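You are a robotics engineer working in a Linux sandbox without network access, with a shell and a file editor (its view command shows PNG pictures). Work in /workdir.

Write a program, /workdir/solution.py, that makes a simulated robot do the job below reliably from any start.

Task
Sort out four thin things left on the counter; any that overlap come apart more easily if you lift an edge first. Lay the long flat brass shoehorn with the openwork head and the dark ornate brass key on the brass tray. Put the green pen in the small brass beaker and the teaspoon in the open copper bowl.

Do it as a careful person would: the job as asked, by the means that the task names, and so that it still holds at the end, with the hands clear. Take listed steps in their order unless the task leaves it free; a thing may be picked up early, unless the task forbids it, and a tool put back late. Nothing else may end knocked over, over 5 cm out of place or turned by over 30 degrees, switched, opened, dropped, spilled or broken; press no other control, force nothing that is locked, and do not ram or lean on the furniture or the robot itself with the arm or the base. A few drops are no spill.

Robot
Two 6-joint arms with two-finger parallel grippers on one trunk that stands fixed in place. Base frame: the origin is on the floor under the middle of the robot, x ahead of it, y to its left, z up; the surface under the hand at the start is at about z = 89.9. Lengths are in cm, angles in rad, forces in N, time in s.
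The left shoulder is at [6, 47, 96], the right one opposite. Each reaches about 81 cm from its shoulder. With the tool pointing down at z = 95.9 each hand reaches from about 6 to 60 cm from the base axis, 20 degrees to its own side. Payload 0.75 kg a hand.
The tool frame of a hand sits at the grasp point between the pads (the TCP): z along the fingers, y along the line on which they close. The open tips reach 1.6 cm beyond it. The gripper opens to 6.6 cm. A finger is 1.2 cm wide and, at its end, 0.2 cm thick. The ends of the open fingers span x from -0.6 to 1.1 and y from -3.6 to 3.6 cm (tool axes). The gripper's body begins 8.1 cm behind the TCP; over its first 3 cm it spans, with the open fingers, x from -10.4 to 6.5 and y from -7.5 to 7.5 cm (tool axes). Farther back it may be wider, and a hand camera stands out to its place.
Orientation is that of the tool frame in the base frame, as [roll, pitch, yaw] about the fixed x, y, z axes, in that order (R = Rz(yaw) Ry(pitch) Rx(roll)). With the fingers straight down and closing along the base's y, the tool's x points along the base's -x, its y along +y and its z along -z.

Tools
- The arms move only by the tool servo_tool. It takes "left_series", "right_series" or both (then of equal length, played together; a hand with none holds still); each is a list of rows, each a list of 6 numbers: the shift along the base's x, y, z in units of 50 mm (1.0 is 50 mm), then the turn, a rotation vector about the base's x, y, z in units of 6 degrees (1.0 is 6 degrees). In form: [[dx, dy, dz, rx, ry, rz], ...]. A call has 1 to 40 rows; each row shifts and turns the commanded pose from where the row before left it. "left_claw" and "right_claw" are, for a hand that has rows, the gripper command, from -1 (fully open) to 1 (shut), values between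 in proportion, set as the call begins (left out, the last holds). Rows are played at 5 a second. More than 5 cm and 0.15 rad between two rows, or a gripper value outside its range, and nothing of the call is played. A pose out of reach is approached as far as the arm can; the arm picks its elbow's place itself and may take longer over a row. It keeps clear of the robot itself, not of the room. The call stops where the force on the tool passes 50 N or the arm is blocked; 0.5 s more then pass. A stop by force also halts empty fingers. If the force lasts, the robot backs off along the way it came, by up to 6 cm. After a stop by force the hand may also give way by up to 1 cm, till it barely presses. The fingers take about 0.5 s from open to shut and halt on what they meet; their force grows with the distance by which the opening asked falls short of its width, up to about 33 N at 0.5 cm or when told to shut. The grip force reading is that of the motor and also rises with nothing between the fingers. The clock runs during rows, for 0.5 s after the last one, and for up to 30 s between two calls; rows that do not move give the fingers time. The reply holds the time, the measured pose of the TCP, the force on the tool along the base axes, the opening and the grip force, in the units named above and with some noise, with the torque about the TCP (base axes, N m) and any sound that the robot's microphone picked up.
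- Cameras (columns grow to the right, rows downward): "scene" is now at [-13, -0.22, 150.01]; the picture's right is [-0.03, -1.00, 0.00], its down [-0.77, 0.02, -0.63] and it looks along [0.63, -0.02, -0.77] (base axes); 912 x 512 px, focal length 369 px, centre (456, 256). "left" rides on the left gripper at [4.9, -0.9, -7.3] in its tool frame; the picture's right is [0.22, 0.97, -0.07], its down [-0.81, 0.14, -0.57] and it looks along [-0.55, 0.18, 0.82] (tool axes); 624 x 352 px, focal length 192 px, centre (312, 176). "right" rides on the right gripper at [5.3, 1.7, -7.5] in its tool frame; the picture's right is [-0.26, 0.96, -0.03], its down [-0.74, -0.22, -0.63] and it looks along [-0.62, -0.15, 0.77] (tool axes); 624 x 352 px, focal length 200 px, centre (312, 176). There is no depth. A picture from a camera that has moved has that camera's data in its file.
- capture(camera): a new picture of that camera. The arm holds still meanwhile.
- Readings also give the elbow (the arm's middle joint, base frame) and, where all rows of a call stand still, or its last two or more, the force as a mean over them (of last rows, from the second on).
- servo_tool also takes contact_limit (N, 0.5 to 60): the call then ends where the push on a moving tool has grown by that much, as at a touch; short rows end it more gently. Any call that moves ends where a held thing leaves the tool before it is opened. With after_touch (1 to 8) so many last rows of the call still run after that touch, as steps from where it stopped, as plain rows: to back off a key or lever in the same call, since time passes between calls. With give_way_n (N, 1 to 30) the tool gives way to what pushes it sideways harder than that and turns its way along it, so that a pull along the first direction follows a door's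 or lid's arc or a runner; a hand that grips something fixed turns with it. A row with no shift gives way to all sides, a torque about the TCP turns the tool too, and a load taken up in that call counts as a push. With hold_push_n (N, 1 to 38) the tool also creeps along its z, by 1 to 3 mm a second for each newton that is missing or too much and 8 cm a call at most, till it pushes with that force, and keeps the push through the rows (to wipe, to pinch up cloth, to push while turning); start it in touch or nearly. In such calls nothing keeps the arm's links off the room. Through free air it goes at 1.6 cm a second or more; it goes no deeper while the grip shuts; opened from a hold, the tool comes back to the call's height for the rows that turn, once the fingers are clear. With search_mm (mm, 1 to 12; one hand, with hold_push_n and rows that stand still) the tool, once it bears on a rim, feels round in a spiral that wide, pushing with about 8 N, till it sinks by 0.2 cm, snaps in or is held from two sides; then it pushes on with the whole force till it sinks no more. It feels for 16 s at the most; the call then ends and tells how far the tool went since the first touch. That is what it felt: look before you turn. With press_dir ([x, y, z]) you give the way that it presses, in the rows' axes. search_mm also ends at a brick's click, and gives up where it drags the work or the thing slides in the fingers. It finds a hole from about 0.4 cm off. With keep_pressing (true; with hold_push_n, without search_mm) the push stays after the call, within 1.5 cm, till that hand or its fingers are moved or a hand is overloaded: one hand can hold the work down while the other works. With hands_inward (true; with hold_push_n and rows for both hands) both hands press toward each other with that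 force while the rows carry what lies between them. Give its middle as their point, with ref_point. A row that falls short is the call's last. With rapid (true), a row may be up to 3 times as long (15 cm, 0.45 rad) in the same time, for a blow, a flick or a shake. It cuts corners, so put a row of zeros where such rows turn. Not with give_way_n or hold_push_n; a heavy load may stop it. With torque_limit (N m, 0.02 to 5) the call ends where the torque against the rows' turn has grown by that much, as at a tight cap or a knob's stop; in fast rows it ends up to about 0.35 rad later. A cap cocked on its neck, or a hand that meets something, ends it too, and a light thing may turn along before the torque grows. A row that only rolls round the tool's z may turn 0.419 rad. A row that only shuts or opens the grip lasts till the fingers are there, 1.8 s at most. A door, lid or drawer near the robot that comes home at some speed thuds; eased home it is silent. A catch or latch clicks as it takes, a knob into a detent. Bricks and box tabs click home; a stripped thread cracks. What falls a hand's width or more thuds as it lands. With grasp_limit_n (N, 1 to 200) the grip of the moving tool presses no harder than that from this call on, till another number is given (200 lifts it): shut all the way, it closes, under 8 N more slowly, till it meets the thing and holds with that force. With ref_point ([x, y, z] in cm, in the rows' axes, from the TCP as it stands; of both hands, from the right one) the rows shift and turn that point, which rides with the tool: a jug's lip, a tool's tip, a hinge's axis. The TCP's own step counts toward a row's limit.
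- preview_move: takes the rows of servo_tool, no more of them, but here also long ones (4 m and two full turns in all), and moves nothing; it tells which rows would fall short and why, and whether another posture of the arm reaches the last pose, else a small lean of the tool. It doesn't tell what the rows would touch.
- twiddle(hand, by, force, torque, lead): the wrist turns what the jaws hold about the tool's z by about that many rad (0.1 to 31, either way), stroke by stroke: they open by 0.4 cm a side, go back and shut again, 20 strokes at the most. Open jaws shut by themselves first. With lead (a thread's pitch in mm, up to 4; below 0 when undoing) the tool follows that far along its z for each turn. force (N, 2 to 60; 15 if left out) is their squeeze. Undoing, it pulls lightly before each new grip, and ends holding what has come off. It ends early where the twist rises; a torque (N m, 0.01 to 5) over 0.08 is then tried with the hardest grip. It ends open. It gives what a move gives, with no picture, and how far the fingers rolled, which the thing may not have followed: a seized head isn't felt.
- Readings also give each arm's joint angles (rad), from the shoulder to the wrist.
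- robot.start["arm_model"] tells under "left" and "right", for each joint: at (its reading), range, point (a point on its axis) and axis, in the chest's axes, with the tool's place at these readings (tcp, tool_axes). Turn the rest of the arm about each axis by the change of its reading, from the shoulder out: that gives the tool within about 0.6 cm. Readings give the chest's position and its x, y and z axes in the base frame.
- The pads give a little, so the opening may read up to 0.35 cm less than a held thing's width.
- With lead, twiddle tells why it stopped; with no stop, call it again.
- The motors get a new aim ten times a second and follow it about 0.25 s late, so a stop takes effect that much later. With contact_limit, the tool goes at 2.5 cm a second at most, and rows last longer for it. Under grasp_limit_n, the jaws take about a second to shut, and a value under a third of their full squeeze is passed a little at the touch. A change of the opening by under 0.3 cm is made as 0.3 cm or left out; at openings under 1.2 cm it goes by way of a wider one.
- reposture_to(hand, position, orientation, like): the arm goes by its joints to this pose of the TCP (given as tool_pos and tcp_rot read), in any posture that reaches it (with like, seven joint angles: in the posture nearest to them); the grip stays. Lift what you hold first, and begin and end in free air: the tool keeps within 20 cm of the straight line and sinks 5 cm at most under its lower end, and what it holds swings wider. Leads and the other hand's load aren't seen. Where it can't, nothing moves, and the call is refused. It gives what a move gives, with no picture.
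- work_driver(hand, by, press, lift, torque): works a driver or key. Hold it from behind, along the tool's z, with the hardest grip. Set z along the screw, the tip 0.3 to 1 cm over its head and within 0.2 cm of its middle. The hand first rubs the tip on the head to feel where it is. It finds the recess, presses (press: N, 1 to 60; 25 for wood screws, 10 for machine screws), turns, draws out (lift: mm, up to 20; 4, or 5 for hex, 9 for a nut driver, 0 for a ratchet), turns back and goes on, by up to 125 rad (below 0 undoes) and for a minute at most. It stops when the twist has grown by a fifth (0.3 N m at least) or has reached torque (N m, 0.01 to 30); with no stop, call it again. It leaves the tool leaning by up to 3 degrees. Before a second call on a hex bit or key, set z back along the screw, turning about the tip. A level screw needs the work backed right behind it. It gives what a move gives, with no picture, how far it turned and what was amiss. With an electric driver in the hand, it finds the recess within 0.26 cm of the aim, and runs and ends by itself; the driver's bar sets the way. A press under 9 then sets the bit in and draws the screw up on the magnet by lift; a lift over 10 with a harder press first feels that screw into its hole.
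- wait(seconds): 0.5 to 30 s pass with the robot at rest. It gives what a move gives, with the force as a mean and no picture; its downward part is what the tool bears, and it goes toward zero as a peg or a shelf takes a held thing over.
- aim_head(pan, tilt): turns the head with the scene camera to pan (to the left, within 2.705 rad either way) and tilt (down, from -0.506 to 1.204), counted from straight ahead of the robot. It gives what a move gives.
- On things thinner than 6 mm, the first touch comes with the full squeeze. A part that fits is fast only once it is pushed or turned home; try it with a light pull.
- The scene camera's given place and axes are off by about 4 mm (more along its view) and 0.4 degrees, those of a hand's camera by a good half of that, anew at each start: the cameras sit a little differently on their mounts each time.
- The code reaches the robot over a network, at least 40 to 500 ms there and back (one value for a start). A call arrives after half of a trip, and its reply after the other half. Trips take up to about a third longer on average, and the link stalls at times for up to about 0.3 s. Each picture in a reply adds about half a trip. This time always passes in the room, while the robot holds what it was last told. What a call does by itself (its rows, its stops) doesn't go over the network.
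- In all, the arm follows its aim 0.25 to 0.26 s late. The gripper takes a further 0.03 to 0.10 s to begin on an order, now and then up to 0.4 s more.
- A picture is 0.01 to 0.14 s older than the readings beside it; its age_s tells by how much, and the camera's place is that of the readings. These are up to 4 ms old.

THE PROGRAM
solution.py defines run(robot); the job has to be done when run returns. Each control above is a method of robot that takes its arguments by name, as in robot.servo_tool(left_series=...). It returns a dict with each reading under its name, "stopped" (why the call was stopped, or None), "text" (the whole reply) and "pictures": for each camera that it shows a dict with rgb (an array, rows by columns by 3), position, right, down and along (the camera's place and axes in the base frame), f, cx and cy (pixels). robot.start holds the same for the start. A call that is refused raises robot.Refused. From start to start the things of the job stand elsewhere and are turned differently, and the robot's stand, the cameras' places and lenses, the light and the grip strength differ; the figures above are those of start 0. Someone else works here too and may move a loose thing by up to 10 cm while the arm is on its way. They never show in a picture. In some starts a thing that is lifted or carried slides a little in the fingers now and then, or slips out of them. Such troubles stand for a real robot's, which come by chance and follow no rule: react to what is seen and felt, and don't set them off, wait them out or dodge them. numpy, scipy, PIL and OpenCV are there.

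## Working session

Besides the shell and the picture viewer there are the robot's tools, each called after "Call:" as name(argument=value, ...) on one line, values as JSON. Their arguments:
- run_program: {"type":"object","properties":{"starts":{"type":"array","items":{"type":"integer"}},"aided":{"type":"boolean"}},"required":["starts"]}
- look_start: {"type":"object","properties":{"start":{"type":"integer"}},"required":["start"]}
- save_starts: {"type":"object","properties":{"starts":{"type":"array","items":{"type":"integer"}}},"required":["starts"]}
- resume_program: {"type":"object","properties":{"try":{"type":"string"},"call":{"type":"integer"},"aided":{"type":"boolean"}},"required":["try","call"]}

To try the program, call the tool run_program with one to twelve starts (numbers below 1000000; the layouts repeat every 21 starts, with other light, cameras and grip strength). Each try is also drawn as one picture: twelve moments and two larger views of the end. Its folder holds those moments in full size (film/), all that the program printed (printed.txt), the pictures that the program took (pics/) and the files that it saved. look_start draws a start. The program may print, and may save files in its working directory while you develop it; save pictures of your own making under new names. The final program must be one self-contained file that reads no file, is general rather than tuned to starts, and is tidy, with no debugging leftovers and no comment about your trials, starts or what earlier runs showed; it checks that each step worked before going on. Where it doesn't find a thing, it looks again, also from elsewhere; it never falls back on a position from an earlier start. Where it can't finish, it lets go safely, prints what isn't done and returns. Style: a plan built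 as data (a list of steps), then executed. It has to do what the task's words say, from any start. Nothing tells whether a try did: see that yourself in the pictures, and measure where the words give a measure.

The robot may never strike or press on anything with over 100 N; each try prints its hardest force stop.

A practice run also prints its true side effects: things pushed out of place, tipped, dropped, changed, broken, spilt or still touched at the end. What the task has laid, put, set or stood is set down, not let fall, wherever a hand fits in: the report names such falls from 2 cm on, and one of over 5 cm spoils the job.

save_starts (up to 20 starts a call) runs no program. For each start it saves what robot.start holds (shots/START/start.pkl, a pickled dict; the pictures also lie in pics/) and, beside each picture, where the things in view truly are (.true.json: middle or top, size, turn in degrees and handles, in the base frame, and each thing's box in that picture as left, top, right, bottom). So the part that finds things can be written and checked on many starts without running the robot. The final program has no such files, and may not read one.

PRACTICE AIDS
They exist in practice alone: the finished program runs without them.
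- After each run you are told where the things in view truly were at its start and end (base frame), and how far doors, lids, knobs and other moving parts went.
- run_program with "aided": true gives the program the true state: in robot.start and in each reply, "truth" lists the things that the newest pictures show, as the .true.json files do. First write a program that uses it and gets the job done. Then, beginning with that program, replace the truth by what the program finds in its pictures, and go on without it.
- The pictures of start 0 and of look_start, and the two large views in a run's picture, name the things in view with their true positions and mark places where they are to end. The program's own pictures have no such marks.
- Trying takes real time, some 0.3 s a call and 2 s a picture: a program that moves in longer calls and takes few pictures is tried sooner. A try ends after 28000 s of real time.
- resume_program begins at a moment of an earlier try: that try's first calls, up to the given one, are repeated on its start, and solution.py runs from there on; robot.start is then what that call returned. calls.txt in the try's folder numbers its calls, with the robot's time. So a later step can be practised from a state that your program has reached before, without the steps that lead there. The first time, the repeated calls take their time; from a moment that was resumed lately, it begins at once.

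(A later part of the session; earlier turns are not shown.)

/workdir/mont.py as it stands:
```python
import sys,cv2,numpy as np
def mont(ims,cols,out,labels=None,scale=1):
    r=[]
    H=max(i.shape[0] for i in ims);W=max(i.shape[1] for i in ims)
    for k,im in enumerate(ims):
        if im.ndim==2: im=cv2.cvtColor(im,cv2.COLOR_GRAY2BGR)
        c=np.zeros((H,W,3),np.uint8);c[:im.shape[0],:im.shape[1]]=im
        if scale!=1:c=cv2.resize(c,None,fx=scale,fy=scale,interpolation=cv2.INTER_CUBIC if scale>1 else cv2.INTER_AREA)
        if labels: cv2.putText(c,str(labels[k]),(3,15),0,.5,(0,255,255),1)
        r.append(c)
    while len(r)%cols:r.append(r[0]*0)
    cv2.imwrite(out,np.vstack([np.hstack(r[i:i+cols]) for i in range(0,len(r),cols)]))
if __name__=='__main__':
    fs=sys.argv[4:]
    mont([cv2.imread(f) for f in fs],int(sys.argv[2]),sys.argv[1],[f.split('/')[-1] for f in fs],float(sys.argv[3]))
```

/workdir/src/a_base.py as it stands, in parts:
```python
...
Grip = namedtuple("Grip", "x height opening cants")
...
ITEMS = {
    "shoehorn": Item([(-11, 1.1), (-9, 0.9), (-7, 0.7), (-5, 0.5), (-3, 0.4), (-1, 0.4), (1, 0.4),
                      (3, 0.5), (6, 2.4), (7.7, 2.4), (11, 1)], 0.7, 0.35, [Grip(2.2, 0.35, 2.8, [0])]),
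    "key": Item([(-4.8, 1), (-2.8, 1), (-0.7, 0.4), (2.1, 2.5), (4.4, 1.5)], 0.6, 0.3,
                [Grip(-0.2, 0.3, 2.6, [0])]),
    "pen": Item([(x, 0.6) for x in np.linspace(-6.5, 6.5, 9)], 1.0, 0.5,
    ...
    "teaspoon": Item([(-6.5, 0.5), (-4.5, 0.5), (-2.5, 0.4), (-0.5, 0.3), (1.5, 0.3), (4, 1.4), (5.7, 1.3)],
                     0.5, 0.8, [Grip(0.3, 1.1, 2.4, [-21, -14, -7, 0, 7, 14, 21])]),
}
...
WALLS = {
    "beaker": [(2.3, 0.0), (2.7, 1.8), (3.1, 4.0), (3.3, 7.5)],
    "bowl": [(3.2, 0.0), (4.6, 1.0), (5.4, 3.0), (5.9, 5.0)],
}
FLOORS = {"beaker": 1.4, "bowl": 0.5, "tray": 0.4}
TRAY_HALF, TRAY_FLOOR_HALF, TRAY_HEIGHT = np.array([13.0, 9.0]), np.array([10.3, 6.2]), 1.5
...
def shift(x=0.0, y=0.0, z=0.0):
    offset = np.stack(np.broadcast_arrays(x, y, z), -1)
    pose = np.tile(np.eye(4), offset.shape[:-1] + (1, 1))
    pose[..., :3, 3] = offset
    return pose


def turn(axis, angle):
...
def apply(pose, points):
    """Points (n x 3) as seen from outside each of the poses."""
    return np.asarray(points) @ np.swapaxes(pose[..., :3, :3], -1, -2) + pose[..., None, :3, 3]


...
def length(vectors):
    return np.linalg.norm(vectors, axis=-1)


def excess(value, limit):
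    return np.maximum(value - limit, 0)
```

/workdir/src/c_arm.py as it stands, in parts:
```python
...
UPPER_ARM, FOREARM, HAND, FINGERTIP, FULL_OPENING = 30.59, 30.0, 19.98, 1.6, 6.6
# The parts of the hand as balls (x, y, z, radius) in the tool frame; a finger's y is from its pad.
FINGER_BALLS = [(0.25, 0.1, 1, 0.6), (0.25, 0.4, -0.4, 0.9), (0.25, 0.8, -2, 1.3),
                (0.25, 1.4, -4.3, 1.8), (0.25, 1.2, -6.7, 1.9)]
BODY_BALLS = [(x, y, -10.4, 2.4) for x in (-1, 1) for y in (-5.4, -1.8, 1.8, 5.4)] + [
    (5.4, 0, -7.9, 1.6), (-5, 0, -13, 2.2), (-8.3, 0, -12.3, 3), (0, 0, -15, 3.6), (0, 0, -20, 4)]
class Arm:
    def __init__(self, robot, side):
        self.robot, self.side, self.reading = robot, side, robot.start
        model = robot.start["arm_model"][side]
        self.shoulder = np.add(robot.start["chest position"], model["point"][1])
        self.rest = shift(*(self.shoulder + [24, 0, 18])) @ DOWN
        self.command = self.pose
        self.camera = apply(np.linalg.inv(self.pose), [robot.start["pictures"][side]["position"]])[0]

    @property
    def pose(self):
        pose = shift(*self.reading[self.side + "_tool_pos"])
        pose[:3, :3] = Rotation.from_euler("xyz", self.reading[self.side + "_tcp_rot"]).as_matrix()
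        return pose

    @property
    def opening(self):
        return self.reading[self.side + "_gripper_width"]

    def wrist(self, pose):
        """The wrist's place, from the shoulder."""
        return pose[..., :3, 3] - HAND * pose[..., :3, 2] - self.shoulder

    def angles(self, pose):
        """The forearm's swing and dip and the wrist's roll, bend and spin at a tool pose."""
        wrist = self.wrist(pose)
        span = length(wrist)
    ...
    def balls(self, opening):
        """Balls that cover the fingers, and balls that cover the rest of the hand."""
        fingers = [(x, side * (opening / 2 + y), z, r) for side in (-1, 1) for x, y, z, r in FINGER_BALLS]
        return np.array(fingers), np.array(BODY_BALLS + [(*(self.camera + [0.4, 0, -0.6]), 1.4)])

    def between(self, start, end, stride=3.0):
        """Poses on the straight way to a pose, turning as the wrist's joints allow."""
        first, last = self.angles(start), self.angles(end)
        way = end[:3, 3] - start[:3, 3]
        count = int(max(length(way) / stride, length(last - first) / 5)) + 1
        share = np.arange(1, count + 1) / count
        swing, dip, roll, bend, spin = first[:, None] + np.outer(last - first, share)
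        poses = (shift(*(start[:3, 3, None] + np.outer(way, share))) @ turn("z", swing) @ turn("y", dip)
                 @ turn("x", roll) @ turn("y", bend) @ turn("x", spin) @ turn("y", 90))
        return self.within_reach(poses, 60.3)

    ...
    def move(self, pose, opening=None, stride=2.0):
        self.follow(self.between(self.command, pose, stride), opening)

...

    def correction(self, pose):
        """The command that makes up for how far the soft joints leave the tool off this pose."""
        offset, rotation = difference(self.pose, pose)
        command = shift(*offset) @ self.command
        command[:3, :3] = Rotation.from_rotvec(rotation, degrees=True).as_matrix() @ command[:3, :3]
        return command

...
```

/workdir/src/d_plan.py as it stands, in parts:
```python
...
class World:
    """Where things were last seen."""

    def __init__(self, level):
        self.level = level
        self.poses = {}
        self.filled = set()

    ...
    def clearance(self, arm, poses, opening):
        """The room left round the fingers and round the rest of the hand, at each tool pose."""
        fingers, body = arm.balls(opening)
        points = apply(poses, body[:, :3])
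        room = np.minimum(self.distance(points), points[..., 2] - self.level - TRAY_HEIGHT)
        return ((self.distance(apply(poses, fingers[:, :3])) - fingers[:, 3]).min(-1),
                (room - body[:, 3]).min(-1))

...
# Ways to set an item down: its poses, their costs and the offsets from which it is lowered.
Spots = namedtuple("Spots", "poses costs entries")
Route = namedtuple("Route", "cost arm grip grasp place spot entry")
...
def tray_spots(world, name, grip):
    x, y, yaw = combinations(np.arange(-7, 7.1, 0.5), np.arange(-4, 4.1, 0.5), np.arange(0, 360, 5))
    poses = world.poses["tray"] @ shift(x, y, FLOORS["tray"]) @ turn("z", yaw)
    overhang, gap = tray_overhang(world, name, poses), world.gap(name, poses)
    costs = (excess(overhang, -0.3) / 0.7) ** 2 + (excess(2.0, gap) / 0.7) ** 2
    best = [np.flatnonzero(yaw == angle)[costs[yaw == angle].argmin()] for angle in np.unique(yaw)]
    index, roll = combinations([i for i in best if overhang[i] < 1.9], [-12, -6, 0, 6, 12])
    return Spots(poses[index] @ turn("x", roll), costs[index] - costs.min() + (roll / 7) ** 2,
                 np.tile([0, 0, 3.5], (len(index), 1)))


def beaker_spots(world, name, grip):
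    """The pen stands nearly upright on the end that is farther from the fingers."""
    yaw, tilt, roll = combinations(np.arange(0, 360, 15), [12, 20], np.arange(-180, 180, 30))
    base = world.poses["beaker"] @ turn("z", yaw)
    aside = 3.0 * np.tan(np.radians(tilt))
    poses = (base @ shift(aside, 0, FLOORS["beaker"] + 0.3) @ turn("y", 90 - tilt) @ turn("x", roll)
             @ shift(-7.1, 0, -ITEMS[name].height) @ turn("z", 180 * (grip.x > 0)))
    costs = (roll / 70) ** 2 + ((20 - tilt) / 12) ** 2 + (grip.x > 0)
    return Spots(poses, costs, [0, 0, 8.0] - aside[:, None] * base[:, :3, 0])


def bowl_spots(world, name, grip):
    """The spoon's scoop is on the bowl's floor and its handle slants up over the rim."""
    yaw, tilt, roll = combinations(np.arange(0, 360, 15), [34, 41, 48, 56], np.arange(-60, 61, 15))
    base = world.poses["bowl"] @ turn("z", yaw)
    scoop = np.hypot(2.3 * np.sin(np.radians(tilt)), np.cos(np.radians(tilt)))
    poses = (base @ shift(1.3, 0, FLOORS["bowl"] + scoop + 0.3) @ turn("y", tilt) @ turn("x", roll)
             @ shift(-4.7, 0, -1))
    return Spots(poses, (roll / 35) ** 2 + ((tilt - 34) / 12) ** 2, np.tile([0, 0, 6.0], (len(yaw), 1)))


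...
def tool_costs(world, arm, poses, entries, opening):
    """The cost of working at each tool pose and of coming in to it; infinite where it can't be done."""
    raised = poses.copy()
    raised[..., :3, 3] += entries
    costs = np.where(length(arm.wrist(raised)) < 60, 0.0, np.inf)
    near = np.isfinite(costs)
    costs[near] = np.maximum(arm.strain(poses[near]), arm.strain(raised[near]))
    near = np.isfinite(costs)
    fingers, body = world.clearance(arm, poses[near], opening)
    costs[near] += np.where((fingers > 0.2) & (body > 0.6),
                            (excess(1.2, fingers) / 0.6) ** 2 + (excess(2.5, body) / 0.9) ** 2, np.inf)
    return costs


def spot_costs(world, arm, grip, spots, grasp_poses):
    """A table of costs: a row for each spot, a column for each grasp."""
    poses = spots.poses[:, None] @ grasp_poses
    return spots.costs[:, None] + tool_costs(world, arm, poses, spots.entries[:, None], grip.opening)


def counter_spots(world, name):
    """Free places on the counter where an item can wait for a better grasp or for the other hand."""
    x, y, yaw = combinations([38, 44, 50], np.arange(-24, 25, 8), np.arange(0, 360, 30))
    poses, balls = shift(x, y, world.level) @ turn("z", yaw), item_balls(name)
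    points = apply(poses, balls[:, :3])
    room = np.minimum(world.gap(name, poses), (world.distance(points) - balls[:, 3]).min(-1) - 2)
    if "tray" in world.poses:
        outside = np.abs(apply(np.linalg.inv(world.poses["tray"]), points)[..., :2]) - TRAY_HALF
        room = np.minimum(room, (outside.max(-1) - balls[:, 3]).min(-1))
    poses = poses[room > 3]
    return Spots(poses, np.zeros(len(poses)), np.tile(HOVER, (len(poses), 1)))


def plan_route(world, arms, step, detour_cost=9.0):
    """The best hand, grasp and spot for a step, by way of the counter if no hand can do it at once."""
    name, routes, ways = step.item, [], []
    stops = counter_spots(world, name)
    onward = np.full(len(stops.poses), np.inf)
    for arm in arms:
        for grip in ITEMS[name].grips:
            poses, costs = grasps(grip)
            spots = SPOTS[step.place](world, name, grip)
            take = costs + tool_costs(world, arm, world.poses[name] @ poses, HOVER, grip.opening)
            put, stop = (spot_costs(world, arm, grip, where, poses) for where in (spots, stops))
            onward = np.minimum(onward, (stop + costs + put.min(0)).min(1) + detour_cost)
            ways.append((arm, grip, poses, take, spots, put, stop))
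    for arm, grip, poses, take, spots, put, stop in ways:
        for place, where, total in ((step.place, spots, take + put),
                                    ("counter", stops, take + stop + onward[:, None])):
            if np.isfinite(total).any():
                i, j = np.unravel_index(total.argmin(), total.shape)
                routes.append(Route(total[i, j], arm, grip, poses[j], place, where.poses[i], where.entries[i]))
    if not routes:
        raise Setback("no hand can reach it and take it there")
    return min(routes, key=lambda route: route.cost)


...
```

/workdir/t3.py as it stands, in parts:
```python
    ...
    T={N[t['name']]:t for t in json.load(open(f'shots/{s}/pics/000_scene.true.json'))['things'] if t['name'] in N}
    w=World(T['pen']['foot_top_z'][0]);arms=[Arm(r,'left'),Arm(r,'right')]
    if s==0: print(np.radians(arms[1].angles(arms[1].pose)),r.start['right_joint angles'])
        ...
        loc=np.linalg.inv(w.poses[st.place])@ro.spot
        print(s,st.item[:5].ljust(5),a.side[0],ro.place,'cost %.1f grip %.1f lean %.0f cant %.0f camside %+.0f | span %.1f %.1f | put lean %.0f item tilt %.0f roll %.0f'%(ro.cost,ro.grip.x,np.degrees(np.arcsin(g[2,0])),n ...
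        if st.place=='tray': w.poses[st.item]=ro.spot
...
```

View /workdir/runs/004_start0/film.png

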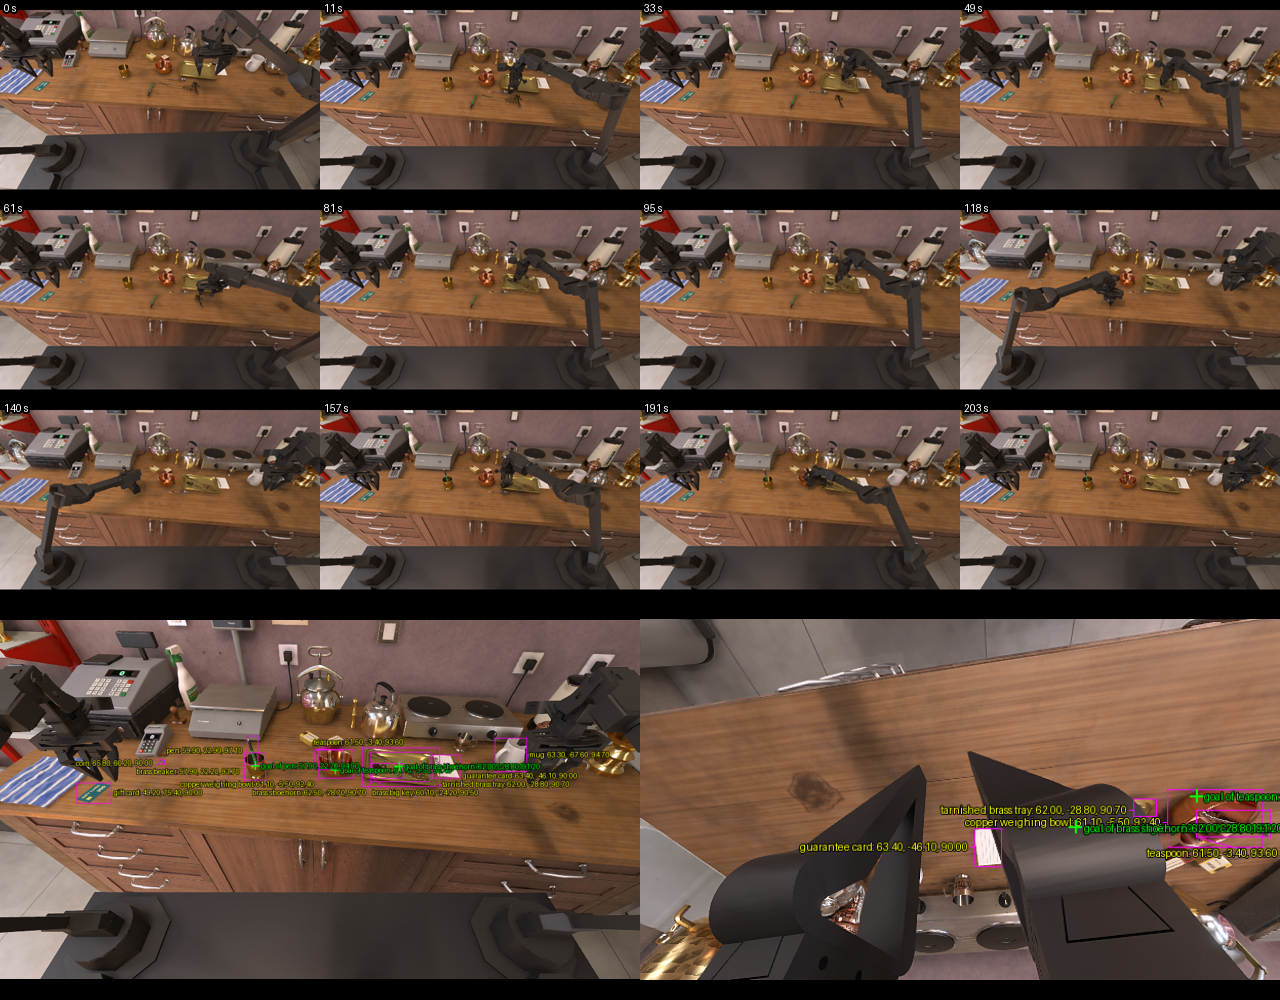

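```bash
cd /workdir && cat > t4.py <<'E'
from dev import *
import sys
exec(''.join(open(f'src/{f}.py').read() for f in('a_base','c_arm')))
run=int(sys.argv[1])
L=pickle.load(open(glob.glob(f'runs/{run:03d}_*')[0]+'/log.pkl','rb'))
class R:pass
r=R();r.start=L[0][2];arms={h:Arm(r,h) for h in('left','right')}
def joints(a,p):
    w=a.wrist(p);s,d,ro,b,sp=a.angles(p)
    e=np.array([length(w[:2]),w[2]])-FOREARM*np.array([np.cos(np.radians(d)),-np.sin(np.radians(d))])
    up=np.degrees(np.arctan2(-e[1],e[0]))
    return np.array([s,up,d-up,ro,b,sp])
np.set_printoptions(precision=1,suppress=True,linewidth=220,formatter={'float':lambda v:'%5.1f'%v})
for name,k,q in L:
    if name!='servo_tool':continue
    h='left' if 'left_series' in k else 'right';a=arms[h];c0=a.command.copy();p0=a.pose
    for row in k[h+'_series']:
        c=a.command.copy();c[:3,3]+=np.array(row[:3])*5;c[:3,:3]=Rot.from_rotvec(np.array(row[3:])*6,degrees=True).as_matrix()@c[:3,:3];a.command=c
    a.reading=q
    if float(sys.argv[2])<=q['time']<=float(sys.argv[3]):print('%5.1f'%q['time'],h[0],'dcmd',joints(a,a.command)-joints(a,c0),'err',joints(a,a.pose)-joints(a,a.command),'cmd',a.command[:3,3]-c0[:3,3],'mv',a.pose[:3,3]-p0[:3,3],'lag',a.pose[:3,3]-a.command[:3,3])
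E
python3 t4.py 4 0 100
```

```text
  3.7 r dcmd [-49.0 -22.2  27.1  -0.0  -5.5 -48.9] err [ -0.9   1.0  -0.7   0.6   0.7  -0.4] cmd [  1.2 -26.3  -2.1] mv [  1.4 -26.4  -2.1] lag [  0.2  -0.2  -0.1]
  9.9 r dcmd [ 34.0  40.1 -22.1   9.2 -28.6 -41.3] err [ -0.5  -0.1   0.6   0.8   1.0  -0.2] cmd [ 15.1  30.2 -12.6] mv [ 14.6  29.9 -12.8] lag [ -0.3  -0.4  -0.3]
 12.8 r dcmd [  1.9   5.8   3.9   0.2  -9.8   0.3] err [ -0.5  -0.2  -0.2   0.9   0.8  -0.9] cmd [  0.7   2.3  -6.7] mv [  1.0   2.6  -6.2] lag [ -0.0  -0.2   0.3]
 14.6 r dcmd [  0.5   0.8   1.6  -0.8  -2.8   0.6] err [ -0.4  -0.1  -0.2   1.0   0.7  -0.7] cmd [  0.0   0.2  -1.5] mv [  0.0   0.3  -1.5] lag [ -0.1  -0.1   0.2]
 15.9 r dcmd [ -0.1   0.4   1.0   0.0  -1.3  -0.5] err [ -0.4  -0.3   0.1   1.1   0.6  -0.4] cmd [  0.0  -0.1  -0.8] mv [ -0.1  -0.1  -0.8] lag [ -0.2  -0.1   0.3]
 17.1 r dcmd [ -0.1   0.4   0.1  -0.0  -0.4  -0.4] err [ -0.3  -0.3   0.2   1.0   0.7  -0.4] cmd [  0.1  -0.0  -0.3] mv [  0.0  -0.0  -0.4] lag [ -0.2  -0.1   0.2]
 18.4 r dcmd [ -0.1   0.2   0.3   0.2  -0.7  -0.1] err [ -0.4  -0.3  -0.1   1.0   1.0  -0.7] cmd [  0.1   0.0  -0.3] mv [  0.1  -0.0  -0.2] lag [ -0.2  -0.1   0.3]
 19.6 r dcmd [  0.1   0.1   0.5  -0.0  -0.7   0.2] err [ -0.5  -0.5  -0.4   1.0   1.4  -0.9] cmd [ -0.1   0.0  -0.3] mv [  0.0  -0.0  -0.0] lag [ -0.1  -0.2   0.7]
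 21.5 r dcmd [  0.0   0.0   0.0   0.0   0.0   0.0] err [ -0.3  -0.6  -0.2   1.2   1.1  -0.9] cmd [  0.0   0.0   0.0] mv [ -0.1   0.2   0.0] lag [ -0.2   0.0   0.7]
 23.7 r dcmd [ -0.4  -2.4  -4.8   0.5   7.6   0.5] err [ -0.4   1.7   0.9   0.8   0.3  -1.0] cmd [ -0.2  -0.1   4.4] mv [ -0.3  -0.6   1.7] lag [ -0.4  -0.4  -2.0]
 28.5 r dcmd [-21.8  14.1 -23.8  -1.1   9.1   4.8] err [ -0.4   1.2  -0.3   0.9   0.8  -0.2] cmd [ 15.3 -15.8  -0.1] mv [ 15.5 -15.6   0.9] lag [ -0.1  -0.1  -1.0]
 29.8 r dcmd [  0.4  -1.1   0.2  -0.9  -0.7   0.2] err [ -0.6   2.3  -0.5   1.1   1.1  -0.6] cmd [  0.1   0.1   1.0] mv [  0.1   0.0  -0.0] lag [ -0.1  -0.2  -2.0]
 31.0 r dcmd [  0.2  -1.1   0.1  -0.2  -0.3   0.3] err [ -0.6   2.6  -0.3   1.0   0.9  -0.8] cmd [  0.0   0.1   1.0] mv [  0.1   0.0   0.6] lag [ -0.1  -0.3  -2.5]
 32.3 r dcmd [  0.0  -0.4  -0.0   0.1   0.1   0.3] err [ -0.6   2.6  -0.3   1.1   0.7  -0.8] cmd [ -0.1   0.1   0.4] mv [  0.0   0.1   0.5] lag [ -0.0  -0.3  -2.4]
 34.6 r dcmd [ -0.0   0.0   2.8   0.1  -2.6  -0.5] err [ -0.6   2.4  -0.6   0.9   1.1  -0.2] cmd [ -0.1  -0.0  -1.5] mv [ -0.1  -0.1  -1.1] lag [ -0.1  -0.3  -2.0]
 35.9 r dcmd [ -0.1   0.5   1.9   0.3  -2.3  -0.8] err [ -0.5   1.9   0.0   0.9   0.6  -0.4] cmd [  0.1   0.0  -1.4] mv [ -0.0   0.1  -1.3] lag [ -0.2  -0.2  -1.9]
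 37.1 r dcmd [ -0.1   0.6  -0.5  -0.1   0.3   0.1] err [ -0.4   1.2   0.5   1.1   0.5  -0.5] cmd [  0.1  -0.1  -0.3] mv [ -0.1  -0.0  -0.0] lag [ -0.4  -0.2  -1.5]
 38.4 r dcmd [ -0.1   0.7  -0.5  -0.1   0.0   0.1] err [ -0.4   0.6   0.5   1.2   0.6  -0.8] cmd [  0.2  -0.1  -0.3] mv [  0.2   0.1   0.3] lag [ -0.4  -0.1  -0.9]
 39.6 r dcmd [ -0.0   0.6  -0.3  -0.2   0.3   0.3] err [ -0.3   0.6  -0.3   1.0   0.8  -0.5] cmd [  0.0  -0.1  -0.4] mv [  0.2  -0.1   0.0] lag [ -0.2  -0.0  -0.5]
 40.9 r dcmd [ -0.1   0.0   0.8   0.3  -0.3  -0.3] err [ -0.3   0.5  -0.6   1.0   0.8  -0.3] cmd [ -0.2  -0.0  -0.4] mv [ -0.1   0.1  -0.2] lag [ -0.1   0.1  -0.2]
 42.2 r dcmd [ -0.1   0.1   0.5   0.0  -0.1  -0.2] err [ -0.3   0.4  -0.4   1.0   0.7  -0.3] cmd [ -0.1  -0.1  -0.3] mv [ -0.1  -0.1  -0.3] lag [ -0.1   0.0  -0.2]
 43.4 r dcmd [  0.0   0.2   0.3   0.0  -0.5  -0.1] err [ -0.3   0.2  -0.7   0.9   1.2  -0.2] cmd [  0.0   0.0  -0.3] mv [  0.0   0.0  -0.0] lag [ -0.1  -0.0   0.2]
 44.7 r dcmd [  0.0   0.2   0.3   0.0  -0.5  -0.1] err [ -0.3   0.2  -0.9   0.9   1.1  -0.1] cmd [  0.0   0.0  -0.3] mv [  0.1   0.0  -0.2] lag [ -0.0  -0.0   0.3]
 45.9 r dcmd [  0.0   0.1   0.4   0.1  -0.2  -0.2] err [ -0.4   0.1  -1.0   1.0   0.7  -0.2] cmd [ -0.1   0.0  -0.3] mv [  0.1   0.0  -0.2] lag [  0.2  -0.0   0.5]
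 47.2 r dcmd [  0.1   0.2   0.3  -0.1   0.1   0.0] err [ -0.5  -0.1  -1.3   1.3   0.6  -0.2] cmd [ -0.2  -0.0  -0.3] mv [  0.0   0.0   0.0] lag [  0.3  -0.0   0.9]
 49.0 r dcmd [  0.0   0.0   0.0   0.0   0.0   0.0] err [ -0.5   0.1  -0.9   1.0   0.6  -0.4] cmd [  0.0   0.0   0.0] mv [ -0.1  -0.1  -0.4] lag [  0.2  -0.1   0.4]
 51.7 r dcmd [ -1.0  -2.7  -8.8   0.7  11.3   0.8] err [ -0.3   2.5  -0.4   0.7   0.6  -0.4] cmd [ -0.5  -0.8   7.2] mv [ -0.6  -0.7   4.5] lag [  0.0  -0.0  -2.2]
 55.3 r dcmd [-13.4 -57.5  46.1  -8.2  22.8  35.9] err [ -1.0   1.2  -1.2   1.0   0.3  -1.2] cmd [-30.4 -15.9  15.1] mv [-29.9 -16.0  17.4] lag [  0.5  -0.1   0.1]
 60.4 r dcmd [ 37.3  19.7   7.7 -13.4 -44.3  39.2] err [ -0.2  -0.7   0.5   0.3   0.2  -0.6] cmd [ 10.8  21.5 -13.0] mv [ 10.1  21.3 -12.9] lag [ -0.2  -0.3   0.2]
 63.4 r dcmd [ -3.1   9.0   1.3  -0.6 -10.7  -0.5] err [ -0.2  -0.6  -0.2   0.9   0.2  -0.8] cmd [  3.6   0.2  -6.3] mv [  3.8   0.5  -6.0] lag [ -0.0   0.0   0.5]
 64.6 r dcmd [  0.2   0.6   0.2  -0.9  -0.2   0.8] err [ -0.4  -0.7  -0.0   0.8   0.1  -1.0] cmd [  0.0  -0.0  -0.5] mv [  0.1  -0.2  -0.5] lag [  0.0  -0.1   0.5]
 66.4 r dcmd [  0.2   1.3   1.4  -0.6  -2.5   1.1] err [ -0.3  -0.6   0.0   0.6  -0.2  -0.8] cmd [ -0.0   0.1  -1.5] mv [  0.0   0.2  -1.6] lag [  0.1  -0.0   0.4]
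 67.6 r dcmd [ -0.1   0.4   0.6   0.0  -0.8   0.2] err [ -0.2  -0.6  -0.1   0.5   0.1  -1.0] cmd [ -0.1  -0.1  -0.5] mv [ -0.1   0.0  -0.5] lag [  0.0   0.0   0.5]
 69.0 r dcmd [ -0.1   0.2   0.5  -0.1  -0.8   0.3] err [ -0.1  -0.6  -0.1   0.4   0.1  -0.5] cmd [  0.0  -0.1  -0.3] mv [  0.0  -0.0  -0.4] lag [  0.0   0.1   0.5]
 70.2 r dcmd [ -0.1   0.3   0.3  -0.1  -0.6  -0.2] err [ -0.1  -0.6   0.0   0.4  -0.0  -0.2] cmd [  0.0  -0.0  -0.3] mv [  0.0  -0.1  -0.4] lag [  0.0   0.0   0.4]
 71.5 r dcmd [  0.1   0.4   0.2  -0.1  -0.6  -0.0] err [ -0.2  -0.9  -0.2   0.6   0.4  -0.7] cmd [ -0.0   0.1  -0.3] mv [  0.0   0.0  -0.0] lag [  0.1  -0.0   0.8]
 73.3 r dcmd [  0.0   0.0   0.0   0.0   0.0   0.0] err [ -0.3  -0.9  -0.2   0.9   0.1  -1.0] cmd [  0.0   0.0   0.0] mv [  0.0   0.1   0.0] lag [  0.1   0.1   0.8]
 75.6 r dcmd [ -0.1  -3.8  -4.2   2.1   7.2  -2.7] err [ -0.1   1.3   1.0   0.1  -0.4  -0.4] cmd [  0.0   0.0   4.6] mv [ -0.4  -0.3   2.2] lag [ -0.3  -0.3  -1.6]
 80.7 r dcmd [-15.6  30.7 -48.1  26.4  17.9 -76.0] err [ -0.4   0.4  -0.0   0.8   0.7  -0.6] cmd [ 16.1   1.1  -0.1] mv [ 16.3   1.3   1.0] lag [ -0.1  -0.2  -0.4]
 82.0 r dcmd [  0.4  -0.4  -0.0  -0.9  -0.6   0.6] err [ -0.6   0.8  -0.8   0.9   1.3  -1.0] cmd [  0.1   0.2   0.4] mv [  0.2  -0.0   0.5] lag [ -0.0  -0.3  -0.4]
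 84.3 r dcmd [  0.2  -0.1   3.0   0.1  -3.2  -0.1] err [ -0.5   1.0  -1.1   0.8   1.3  -0.8] cmd [ -0.1   0.2  -1.5] mv [  0.0   0.2  -1.5] lag [  0.1  -0.3  -0.4]
 85.5 r dcmd [ -0.1   0.1   1.8   0.4  -1.6  -0.7] err [ -0.4   0.9  -0.6   0.3   0.8  -0.2] cmd [ -0.1  -0.0  -1.1] mv [ -0.2  -0.1  -1.3] lag [  0.0  -0.3  -0.6]
 86.8 r dcmd [ -0.2   0.3   0.2   0.6  -0.4  -0.8] err [ -0.3   0.6  -0.8   0.5   1.1  -0.1] cmd [  0.1   0.0  -0.3] mv [ -0.0   0.2   0.0] lag [ -0.0  -0.1  -0.2]
 88.0 r dcmd [ -0.1   0.3   0.1  -0.2  -0.2  -0.1] err [ -0.3   0.4  -0.4   0.8   0.7  -0.4] cmd [  0.1  -0.2  -0.3] mv [  0.1  -0.2  -0.3] lag [ -0.0  -0.1  -0.1]
 89.3 r dcmd [  0.1   0.3  -0.0  -0.3  -0.1   0.2] err [ -0.4   0.2  -0.3   1.1   0.7  -0.7] cmd [  0.0  -0.0  -0.3] mv [ -0.0  -0.0  -0.2] lag [ -0.1  -0.1   0.0]
 90.6 r dcmd [  0.1   0.3   0.1  -0.3  -0.4   0.2] err [ -0.5  -0.1  -0.4   1.3   0.9  -0.9] cmd [  0.0   0.0  -0.3] mv [  0.1   0.0  -0.0] lag [ -0.0  -0.1   0.3]
 92.4 r dcmd [  0.0   0.0   0.0   0.0   0.0   0.0] err [ -0.6   0.1  -0.6   1.4   1.0  -1.0] cmd [  0.0   0.0   0.0] mv [  0.0  -0.1  -0.1] lag [  0.0  -0.2   0.3]
 94.9 r dcmd [ -1.4  -4.2  -5.6   0.6  10.3   0.7] err [ -0.3   2.5   0.5   0.7   0.4  -0.6] cmd [ -0.9  -1.3   6.7] mv [ -1.1  -1.2   3.7] lag [ -0.2  -0.1  -2.8]
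 98.7 r dcmd [-17.8 -55.2  40.6 -12.8  31.5  38.0] err [ -0.8   0.9  -0.7   0.9  -0.0  -0.9] cmd [-29.7 -21.7  15.2] mv [-29.1 -21.6  18.0] lag [  0.4  -0.0  -0.0]
```

```bash
cd /workdir && python3 - <<'E'
import re
p='src/a_base.py';s=open(p).read()
s=s.replace("""                     0.5, 0.8, [Grip(0.3, 1.1, 2.4, [-21, -14, -7, 0, 7, 14, 21])]),""","""                     0.5, 0.8, [Grip(0.3, 1.1, 2.4, [-21, -14, -7, 0, 7, 14, 21]),
                                Grip(-2.2, 0.65, 2.4, [-14, -7, 0, 7, 14])]),""")
s=s.replace('FLOORS = {"beaker": 1.4,','FLOORS = {"beaker": 1.0,')
open(p,'w').write(s)

p='src/c_arm.py';s=open(p).read()
s=s.replace("""FINGER_BALLS = [(0.25, 0.1, 1, 0.6), (0.25, 0.4, -0.4, 0.9), (0.25, 0.8, -2, 1.3),
                (0.25, 1.4, -4.3, 1.8), (0.25, 1.2, -6.7, 1.9)]
""","""FINGER_BALLS = ([(0.25, 0.1, 1, 0.6)] + [(x, 0.6, -0.5, 0.75) for x in (-0.3, 0.8)]
                + [(x, y, -2, 0.85) for x in (-0.6, 1.1) for y in (0.7, 1.6)]
                + [(x, y, z, 1) for x in (-0.8, 1.2) for y in (0.8, 2.3) for z in (-3.7, -6.2)])
""")
s=s.replace('''    def between(self, start, end, stride=3.0):''','''    def outline(self, pose, opening):
        """Centres and radii of balls that cover the hand and the forearm, in the base frame."""
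        hand = np.concatenate(self.balls(opening))
        swing, dip = self.angles(pose)[:2]
        forearm = apply(turn("z", swing) @ turn("y", dip), np.outer(np.linspace(0, -FOREARM, 9), [1, 0, 0]))
        forearm += (self.wrist(pose) + self.shoulder)[..., None, :]
        return np.concatenate([apply(pose, hand[:, :3]), forearm], -2), np.r_[hand[:, 3], [3.6] * 9]

    def between(self, start, end, stride=3.0):''')
i=s.index('    def correction(self, pose):')
s=s[:i]+'''    def aim(self, pose, height):
        """Commands this height over the pose, making up for how far the soft joints leave the tool aside."""
        trail = self.command[:2, 3] - self.pose[:2, 3]
        self.move(shift(*np.clip(trail, -0.8, 0.8), height - pose[2, 3]) @ pose, stride=1.0)

    def rise_to(self, pose):
        """Goes to a pose and commands it higher for as long as the arm sags below it."""
        self.aim(pose, pose[2, 3] + max(self.sag, 0))
        for _ in range(4):
            missing = pose[2, 3] - self.height
            if missing < 0.5:
                return
            self.aim(pose, self.command[2, 3] + missing + 0.3)

    def lower_to(self, pose, reserve=0.0):
        """Lowers the tool to a pose and at most the reserve beyond; tells whether it met something."""
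        heights = [self.height]
        while self.height > pose[2, 3] - reserve + 0.15:
            step = np.clip(0.7 * (self.height - pose[2, 3] - reserve), 0.3 + 0.2 * max(self.sag, 0), 2.5)
            self.aim(pose, self.command[2, 3] - step)
            heights.append(self.height)
            if self.sag < -1.8 or (self.sag < -0.6 and heights[-3:][0] - self.height < 0.2 and len(heights) > 2):
                return True
        return False
'''
s=s.replace('''    @property
    def opening(self):''','''    @property
    def height(self):
        return self.pose[2, 3]

    @property
    def sag(self):
        return self.command[2, 3] - self.height

    @property
    def opening(self):''')
open(p,'w').write(s)

p='src/d_plan.py';s=open(p).read()
s=s.replace('''    def __init__(self, level):
        self.level = level
''','''    def __init__(self, level, viewpoint):
        self.level, self.viewpoint = level, np.asarray(viewpoint)
''')
s=s.replace('''def spot_costs(world, arm, grip, spots, grasp_poses):
    """A table of costs: a row for each spot, a column for each grasp."""
    poses = spots.poses[:, None] @ grasp_poses
    return spots.costs[:, None] + tool_costs(world, arm, poses, spots.entries[:, None], grip.opening)
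''','''def hidden_share(world, arm, poses, vessel):
    """How much of a vessel the arm hides from the scene camera, at each tool pose."""
    radius, height = WALLS[vessel][-1]
    marks = [(0, 0, height), (-radius, 0, height / 3), (0, radius, height / 2), (0, -radius, height / 2)]
    rays = world.poses[vessel][:3, 3] + marks - world.viewpoint
    centres, radii = arm.outline(poses, 1)
    centres -= world.viewpoint
    aside = (centres ** 2).sum(-1, keepdims=True) - (centres @ rays.T / length(rays)) ** 2
    return (aside < radii[:, None] ** 2).any(-2).mean(-1)


def release_opening(name):
    return ITEMS[name].width + 1.2


def spot_costs(world, arm, name, spots, grasp_poses):
    """A table of costs: a row for each spot, a column for each grasp."""
    poses = spots.poses[:, None] @ grasp_poses
    costs = spots.costs[:, None] + tool_costs(world, arm, poses, spots.entries[:, None], release_opening(name))
    if spots.place in WALLS:
        i, j = np.nonzero(np.isfinite(costs))
        costs[i, j] += 4 * hidden_share(world, arm, shift(*spots.entries[i].T) @ poses[i, j], spots.place) ** 2
    return costs
''')
s=s.replace('Spots = namedtuple("Spots", "poses costs entries")','Spots = namedtuple("Spots", "place poses costs entries")')
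s=s.replace('return Spots(poses[index] @','return Spots("tray", poses[index] @').replace('return Spots(poses, costs, [0, 0, 8.0]','return Spots("beaker", poses, costs, [0, 0, 8.5]').replace('return Spots(poses, (roll / 35)','return Spots("bowl", poses, (roll / 35)').replace('return Spots(poses, np.zeros','return Spots("counter", poses, np.zeros')
s=s.replace('spot_costs(world, arm, grip, where, poses)','spot_costs(world, arm, name, where, poses)')
s=s.replace('''        for place, where, total in ((step.place, spots, take + put),
                                    ("counter", stops, take + stop + onward[:, None])):''','''        for where, total in ((spots, take + put), (stops, take + stop + onward[:, None])):''').replace('poses[j], place, where.poses[i]','poses[j], where.place, where.poses[i]')
open(p,'w').write(s)
s=open('t3.py').read()
s=s.replace("World(T['pen']['foot_top_z'][0])","World(T['pen']['foot_top_z'][0],r.start['pictures']['scene']['position'])")
s=s.replace("if st.place=='tray' else '',","if st.place=='tray' else 'clear %.1f %.1f hid %.2f'%(*w.clearance(a,p,release_opening(st.item)),hidden_share(w,a,shift(*ro.entry)@p,st.place)),")
open('t3.py','w').write(s)
E
python3 t3.py | grep -v -e shoeh -e key
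```

```text
[ 0.86 -0.35  0.    1.93  0.85] [0.857, 0.03, 0.0, 1.194, 0.002, 1.932, 0.853]
0 pen   l beaker cost 2.0 grip 2.6 lean -7 cant 0 camside +1 | span 54.7 53.7 | put lean 63 item tilt 70 roll 0 [-1.28  1.28] 135 clear 2.5 4.4 hid 0.00 0.1s
0 teasp r bowl cost 3.5 grip -2.2 lean 14 cant 14 camside -1 | span 54.8 57.2 | put lean 61 item tilt -41 roll 15 [0.26 2.88] -90 clear 1.4 2.1 hid 0.00 0.7s
1 pen   l beaker cost 1.0 grip -2.6 lean -7 cant 0 camside -1 | span 40.9 52.6 | put lean 63 item tilt -70 roll 0 [-1.74 -0.47] 15 clear 2.5 4.4 hid 0.00 0.1s
1 teasp r bowl cost 14.2 grip 0.3 lean -13 cant -21 camside +1 | span 54.1 58.4 | put lean 72 item tilt -56 roll 0 [ 1.87 -1.08] 150 clear 0.6 0.7 hid 0.25 0.5s
2 pen   l beaker cost 1.1 grip -2.6 lean -0 cant 0 camside -1 | span 39.1 54.1 | put lean 70 item tilt -70 roll 0 [-1.81  0.  ] 0 clear 2.4 2.5 hid 0.00 0.1s
2 teasp l bowl cost 3.8 grip 0.3 lean 13 cant -21 camside +1 | span 56.3 55.0 | put lean 41 item tilt -41 roll 15 [-2.37  1.66] -30 clear 1.2 3.3 hid 0.00 0.8s
3 pen   l beaker cost 1.0 grip -2.6 lean 7 cant 0 camside +1 | span 52.6 50.7 | put lean 63 item tilt -70 roll 0 [1.28 1.28] -135 clear 2.5 3.7 hid 0.00 0.1s
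3 teasp r bowl cost 6.4 grip 0.3 lean -14 cant -14 camside +1 | span 56.2 57.5 | put lean 63 item tilt -48 roll 0 [0.   2.59] -90 clear 1.1 1.2 hid 0.00 0.4s
4 pen   l beaker cost 0.9 grip -2.6 lean -7 cant 0 camside -1 | span 49.6 53.6 | put lean 63 item tilt -70 roll 0 [-0.47 -1.74] 75 clear 2.5 4.4 hid 0.00 0.1s
4 teasp l bowl cost 5.8 grip -2.2 lean 34 cant -14 camside +1 | span 56.3 54.2 | put lean 46 item tilt -41 roll 45 [1.38 2.44] -105 clear 1.4 4.1 hid 0.00 0.7s
5 pen   l beaker cost 0.8 grip -2.6 lean 7 cant 0 camside +1 | span 54.9 52.8 | put lean 63 item tilt -70 roll 0 [1.81 0.  ] 180 clear 2.5 3.9 hid 0.00 0.1s
5 teasp r bowl cost 6.4 grip 0.3 lean -7 cant -21 camside +1 | span 56.9 57.2 | put lean 58 item tilt -48 roll 0 [-2.24  1.29] -30 clear 1.2 1.6 hid 0.00 0.7s
6 pen   l beaker cost 1.0 grip -2.6 lean 7 cant 0 camside +1 | span 46.3 52.3 | put lean 63 item tilt -70 roll 0 [ 1.28 -1.28] 135 clear 2.5 3.9 hid 0.00 0.1s
6 teasp l bowl cost 7.4 grip -2.2 lean 27 cant -14 camside +1 | span 57.2 57.3 | put lean 49 item tilt -41 roll 45 [-1.97 -1.99] 60 clear 1.2 2.3 hid 0.00 0.7s
7 pen   l beaker cost 1.0 grip -2.6 lean 14 cant 0 camside +1 | span 41.2 48.5 | put lean 56 item tilt -70 roll 0 [-1.74  0.47] -15 clear 2.5 4.5 hid 0.00 0.1s
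7 teasp l bowl cost 4.9 grip -2.2 lean 14 cant -14 camside +1 | span 55.4 54.7 | put lean 58 item tilt -41 roll 45 [ 1.99 -1.97] 150 clear 0.7 2.6 hid 0.00 0.6s
8 pen   l beaker cost 3.4 grip 2.6 lean -14 cant 0 camside +1 | span 55.9 55.8 | put lean 67 item tilt 70 roll -60 [-0.01 -1.63] -75 clear 1.8 3.7 hid 0.00 0.1s
8 teasp r bowl cost 2.0 grip 0.3 lean 7 cant 7 camside -1 | span 57.1 55.7 | put lean 52 item tilt -41 roll 15 [-2.72  1.  ] -15 clear 0.9 2.6 hid 0.00 1.0s
9 pen   l beaker cost 0.8 grip -2.6 lean 14 cant 0 camside +1 | span 43.9 52.3 | put lean 56 item tilt -70 roll 0 [-1.56  0.9 ] -30 clear 2.5 4.6 hid 0.00 0.1s
9 teasp l bowl cost 2.1 grip 0.3 lean 14 cant -14 camside +1 | span 55.8 54.8 | put lean 33 item tilt -34 roll 15 [-1.34  2.85] -60 clear 1.2 2.3 hid 0.00 1.0s
10 pen   l beaker cost 1.0 grip -2.6 lean 7 cant 0 camside +1 | span 39.7 52.2 | put lean 63 item tilt -70 roll 0 [ 1.74 -0.47] 165 clear 2.5 3.9 hid 0.00 0.1s
10 teasp l bowl cost 2.6 grip -2.2 lean -14 cant 14 camside -1 | span 55.9 55.1 | put lean 47 item tilt -41 roll 30 [ 2.59 -1.21] 165 clear 1.5 2.6 hid 0.00 0.7s
11 pen   l beaker cost 0.7 grip -2.6 lean 14 cant 0 camside +1 | span 50.3 52.9 | put lean 56 item tilt -70 roll 0 [-1.56  0.9 ] -30 clear 2.5 4.5 hid 0.00 0.1s
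11 teasp l bowl cost 7.1 grip 0.3 lean 26 cant -21 camside +1 | span 57.1 55.7 | put lean 43 item tilt -41 roll 30 [-2.59  1.21] -15 clear 0.7 2.8 hid 0.00 0.9s
12 pen   l beaker cost 1.0 grip -2.6 lean -7 cant 0 camside -1 | span 50.3 51.1 | put lean 63 item tilt -70 roll 0 [-0.47  1.74] -75 clear 2.5 4.4 hid 0.00 0.1s
12 teasp l bowl cost 6.8 grip -2.2 lean 27 cant -14 camside +1 | span 55.8 57.3 | put lean 49 item tilt -41 roll 45 [-0.71 -2.71] 90 clear 1.2 3.0 hid 0.00 0.6s
13 pen   l beaker cost 0.8 grip -2.6 lean 14 cant 0 camside +1 | span 52.7 50.6 | put lean 56 item tilt -70 roll 0 [-1.74  0.47] -15 clear 2.5 4.6 hid 0.00 0.1s
13 teasp l bowl cost 3.2 grip -2.2 lean 14 cant -14 camside +1 | span 55.8 54.8 | put lean 47 item tilt -41 roll 30 [-2.82  0.5 ] 0 clear 0.9 3.8 hid 0.00 0.7s
14 pen   l beaker cost 1.0 grip -2.6 lean -7 cant 0 camside -1 | span 48.6 54.3 | put lean 63 item tilt -70 roll 0 [1.74 0.47] -165 clear 2.5 4.4 hid 0.00 0.1s
14 teasp l bowl cost 5.1 grip -2.2 lean 27 cant -14 camside +1 | span 56.2 55.3 | put lean 49 item tilt -41 roll 45 [2.7  0.74] -150 clear 1.2 3.4 hid 0.00 0.6s
15 pen   l beaker cost 1.0 grip -2.6 lean 7 cant 0 camside +1 | span 54.3 53.7 | put lean 63 item tilt -70 roll 0 [-1.74  0.47] -15 clear 2.5 3.9 hid 0.00 0.1s
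15 teasp r bowl cost 4.5 grip -2.2 lean 7 cant 14 camside -1 | span 56.0 57.3 | put lean 63 item tilt -41 roll 30 [ 0.25 -2.85] 105 clear 0.7 2.4 hid 0.25 0.7s
16 pen   l beaker cost 0.8 grip -2.6 lean -14 cant 0 camside -1 | span 47.1 51.5 | put lean 56 item tilt -70 roll 0 [1.28 1.28] -135 clear 2.5 6.3 hid 0.00 0.1s
16 teasp l bowl cost 10.8 grip 0.3 lean 26 cant -21 camside +1 | span 58.4 57.5 | put lean 43 item tilt -41 roll 30 [-2.59  1.21] -15 clear 0.7 1.6 hid 0.00 0.7s
17 pen   l beaker cost 0.8 grip -2.6 lean 7 cant 0 camside +1 | span 43.2 52.9 | put lean 63 item tilt -70 roll 0 [-1.74  0.47] -15 clear 2.5 3.7 hid 0.00 0.1s
17 teasp r bowl cost 2.3 grip 0.3 lean 7 cant 7 camside -1 | span 56.0 56.8 | put lean 52 item tilt -41 roll 15 [-0.5   2.85] -75 clear 0.9 2.6 hid 0.00 0.9s
18 pen   l beaker cost 1.0 grip -2.6 lean 14 cant 0 camside +1 | span 53.5 47.2 | put lean 56 item tilt -70 roll 0 [0.47 1.74] -105 clear 2.5 4.6 hid 0.00 0.1s
18 teasp r bowl cost 3.1 grip -2.2 lean -0 cant 14 camside -1 | span 56.5 56.5 | put lean 57 item tilt -41 roll 30 [ 1.64 -2.34] 135 clear 1.1 4.0 hid 0.00 0.6s
19 pen   l beaker cost 2.6 grip 2.6 lean 21 cant 0 camside -1 | span 56.8 52.3 | put lean 52 item tilt 70 roll -30 [ 1.38 -1.09] -30 clear 2.2 5.3 hid 0.00 0.1s
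19 teasp r bowl cost 3.9 grip -2.2 lean 7 cant 14 camside -1 | span 56.7 56.6 | put lean 63 item tilt -41 roll 30 [-1.21 -2.59] 75 clear 0.7 2.4 hid 0.00 0.7s
```

```bash
cd /workdir && python3 - <<'E'
p='src/d_plan.py';s=open(p).read()
s=s.replace("[34, 41, 48, 56], np.arange(-60, 61, 15))","[36, 44, 52, 60, 68], np.arange(-60, 61, 15))").replace("(roll / 35) ** 2 + ((tilt - 34) / 12) ** 2","(roll / 40) ** 2 + ((tilt - 36) / 14) ** 2")
s=s.replace("(excess(1.2, fingers) / 0.6) ** 2","(excess(1.6, fingers) / 0.6) ** 2")
open(p,'w').write(s)
s=open('t3.py').read()
s=s.replace("'%.1fs'%(time.time()-t0))","'d %.0f'%length((w.poses[st.place][:3,3]-a.shoulder)[:2]),'%.1fs'%(time.time()-t0))")
open('t3.py','w').write(s)
E
python3 t3.py | grep teasp
```

```text
0 teasp r bowl cost 3.3 grip -2.2 lean 14 cant 7 camside -1 | span 56.6 57.3 | put lean 61 item tilt -44 roll 15 [0.96 2.59] -105 clear 2.1 2.0 hid 0.00 d 71 0.7s
1 teasp r bowl cost 11.2 grip 0.3 lean -0 cant -21 camside +1 | span 56.7 58.3 | put lean 70 item tilt -68 roll 0 [ 1.2  -0.69] 150 clear 1.4 1.8 hid 0.25 d 77 0.6s
2 teasp l bowl cost 4.1 grip 0.3 lean 13 cant -21 camside +1 | span 56.3 55.3 | put lean 43 item tilt -44 roll 15 [-2.25  1.6 ] -30 clear 1.3 3.4 hid 0.00 d 62 0.9s
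3 teasp r bowl cost 6.0 grip 0.3 lean -14 cant -14 camside +1 | span 56.2 57.1 | put lean 66 item tilt -52 roll -15 [0.95 2.17] -120 clear 1.6 1.3 hid 0.00 d 74 0.6s
4 teasp l bowl cost 5.4 grip -2.2 lean 34 cant -14 camside +1 | span 56.3 54.9 | put lean 45 item tilt -44 roll 45 [1.35 2.3 ] -105 clear 1.8 4.5 hid 0.00 d 68 0.8s
5 teasp r bowl cost 6.1 grip 0.3 lean -7 cant -21 camside +1 | span 56.9 57.0 | put lean 59 item tilt -52 roll -15 [-1.85  1.48] -45 clear 1.9 1.7 hid 0.00 d 72 0.8s
6 teasp l bowl cost 8.0 grip -2.2 lean 27 cant -14 camside +1 | span 57.2 56.2 | put lean 59 item tilt -52 roll 60 [-1.74 -1.29] 60 clear 1.9 2.3 hid 0.00 d 68 0.8s
7 teasp l bowl cost 4.1 grip -2.2 lean 14 cant -7 camside +1 | span 57.1 54.7 | put lean 54 item tilt -44 roll -60 [-2.33  1.1 ] -45 clear 1.4 2.9 hid 0.00 d 69 0.7s
8 teasp r bowl cost 2.0 grip 0.3 lean 7 cant 14 camside -1 | span 54.9 55.5 | put lean 53 item tilt -44 roll 0 [-2.4   1.39] -30 clear 1.5 2.5 hid 0.00 d 69 1.1s
9 teasp l bowl cost 2.5 grip 0.3 lean 7 cant -14 camside +1 | span 57.3 54.3 | put lean 39 item tilt -44 roll 0 [0.   2.78] -90 clear 2.5 2.3 hid 0.00 d 63 1.1s
10 teasp l bowl cost 2.5 grip -2.2 lean -14 cant 14 camside -1 | span 55.9 55.0 | put lean 48 item tilt -44 roll 30 [ 2.46 -1.18] 165 clear 1.9 3.1 hid 0.00 d 67 0.8s
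11 teasp r bowl cost 7.5 grip 0.3 lean -13 cant -21 camside +1 | span 56.4 57.6 | put lean 66 item tilt -52 roll -15 [-2.17  0.95] -30 clear 1.4 1.4 hid 0.00 d 74 0.9s
12 teasp r bowl cost 6.1 grip 0.3 lean -14 cant -7 camside +1 | span 56.1 57.8 | put lean 66 item tilt -52 roll 0 [-1.68 -1.68] 45 clear 1.3 1.2 hid 0.00 d 75 0.6s
13 teasp l bowl cost 3.3 grip -2.2 lean 14 cant -14 camside +1 | span 55.8 55.3 | put lean 48 item tilt -44 roll 30 [-2.68  0.5 ] 0 clear 1.2 4.1 hid 0.00 d 65 0.8s
14 teasp l bowl cost 5.2 grip -2.2 lean 27 cant -14 camside +1 | span 56.2 56.0 | put lean 49 item tilt -44 roll 45 [2.58 0.67] -150 clear 1.6 3.8 hid 0.00 d 69 0.7s
15 teasp l bowl cost 4.3 grip -2.2 lean 20 cant -14 camside +1 | span 56.3 55.3 | put lean 53 item tilt -44 roll 45 [-1.35 -2.3 ] 75 clear 1.3 4.0 hid 0.00 d 70 0.7s
16 teasp l bowl cost 11.7 grip 0.3 lean 26 cant -21 camside +1 | span 58.4 55.5 | put lean 54 item tilt -60 roll 45 [-1.42  1.11] -15 clear 1.4 2.0 hid 0.00 d 70 0.7s
17 teasp r bowl cost 2.1 grip -2.2 lean 14 cant 7 camside -1 | span 55.9 56.2 | put lean 61 item tilt -44 roll 15 [-0.46  2.73] -75 clear 2.1 2.0 hid 0.00 d 70 0.8s
18 teasp r bowl cost 2.7 grip -2.2 lean 7 cant 7 camside -1 | span 57.3 56.3 | put lean 61 item tilt -44 roll 30 [ 0.91 -2.57] 120 clear 1.4 2.7 hid 0.00 d 71 0.5s
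19 teasp r bowl cost 4.2 grip 0.3 lean -7 cant -14 camside +1 | span 56.0 56.5 | put lean 60 item tilt -52 roll 0 [-2.06 -1.19] 30 clear 1.5 1.6 hid 0.00 d 72 0.6s
```

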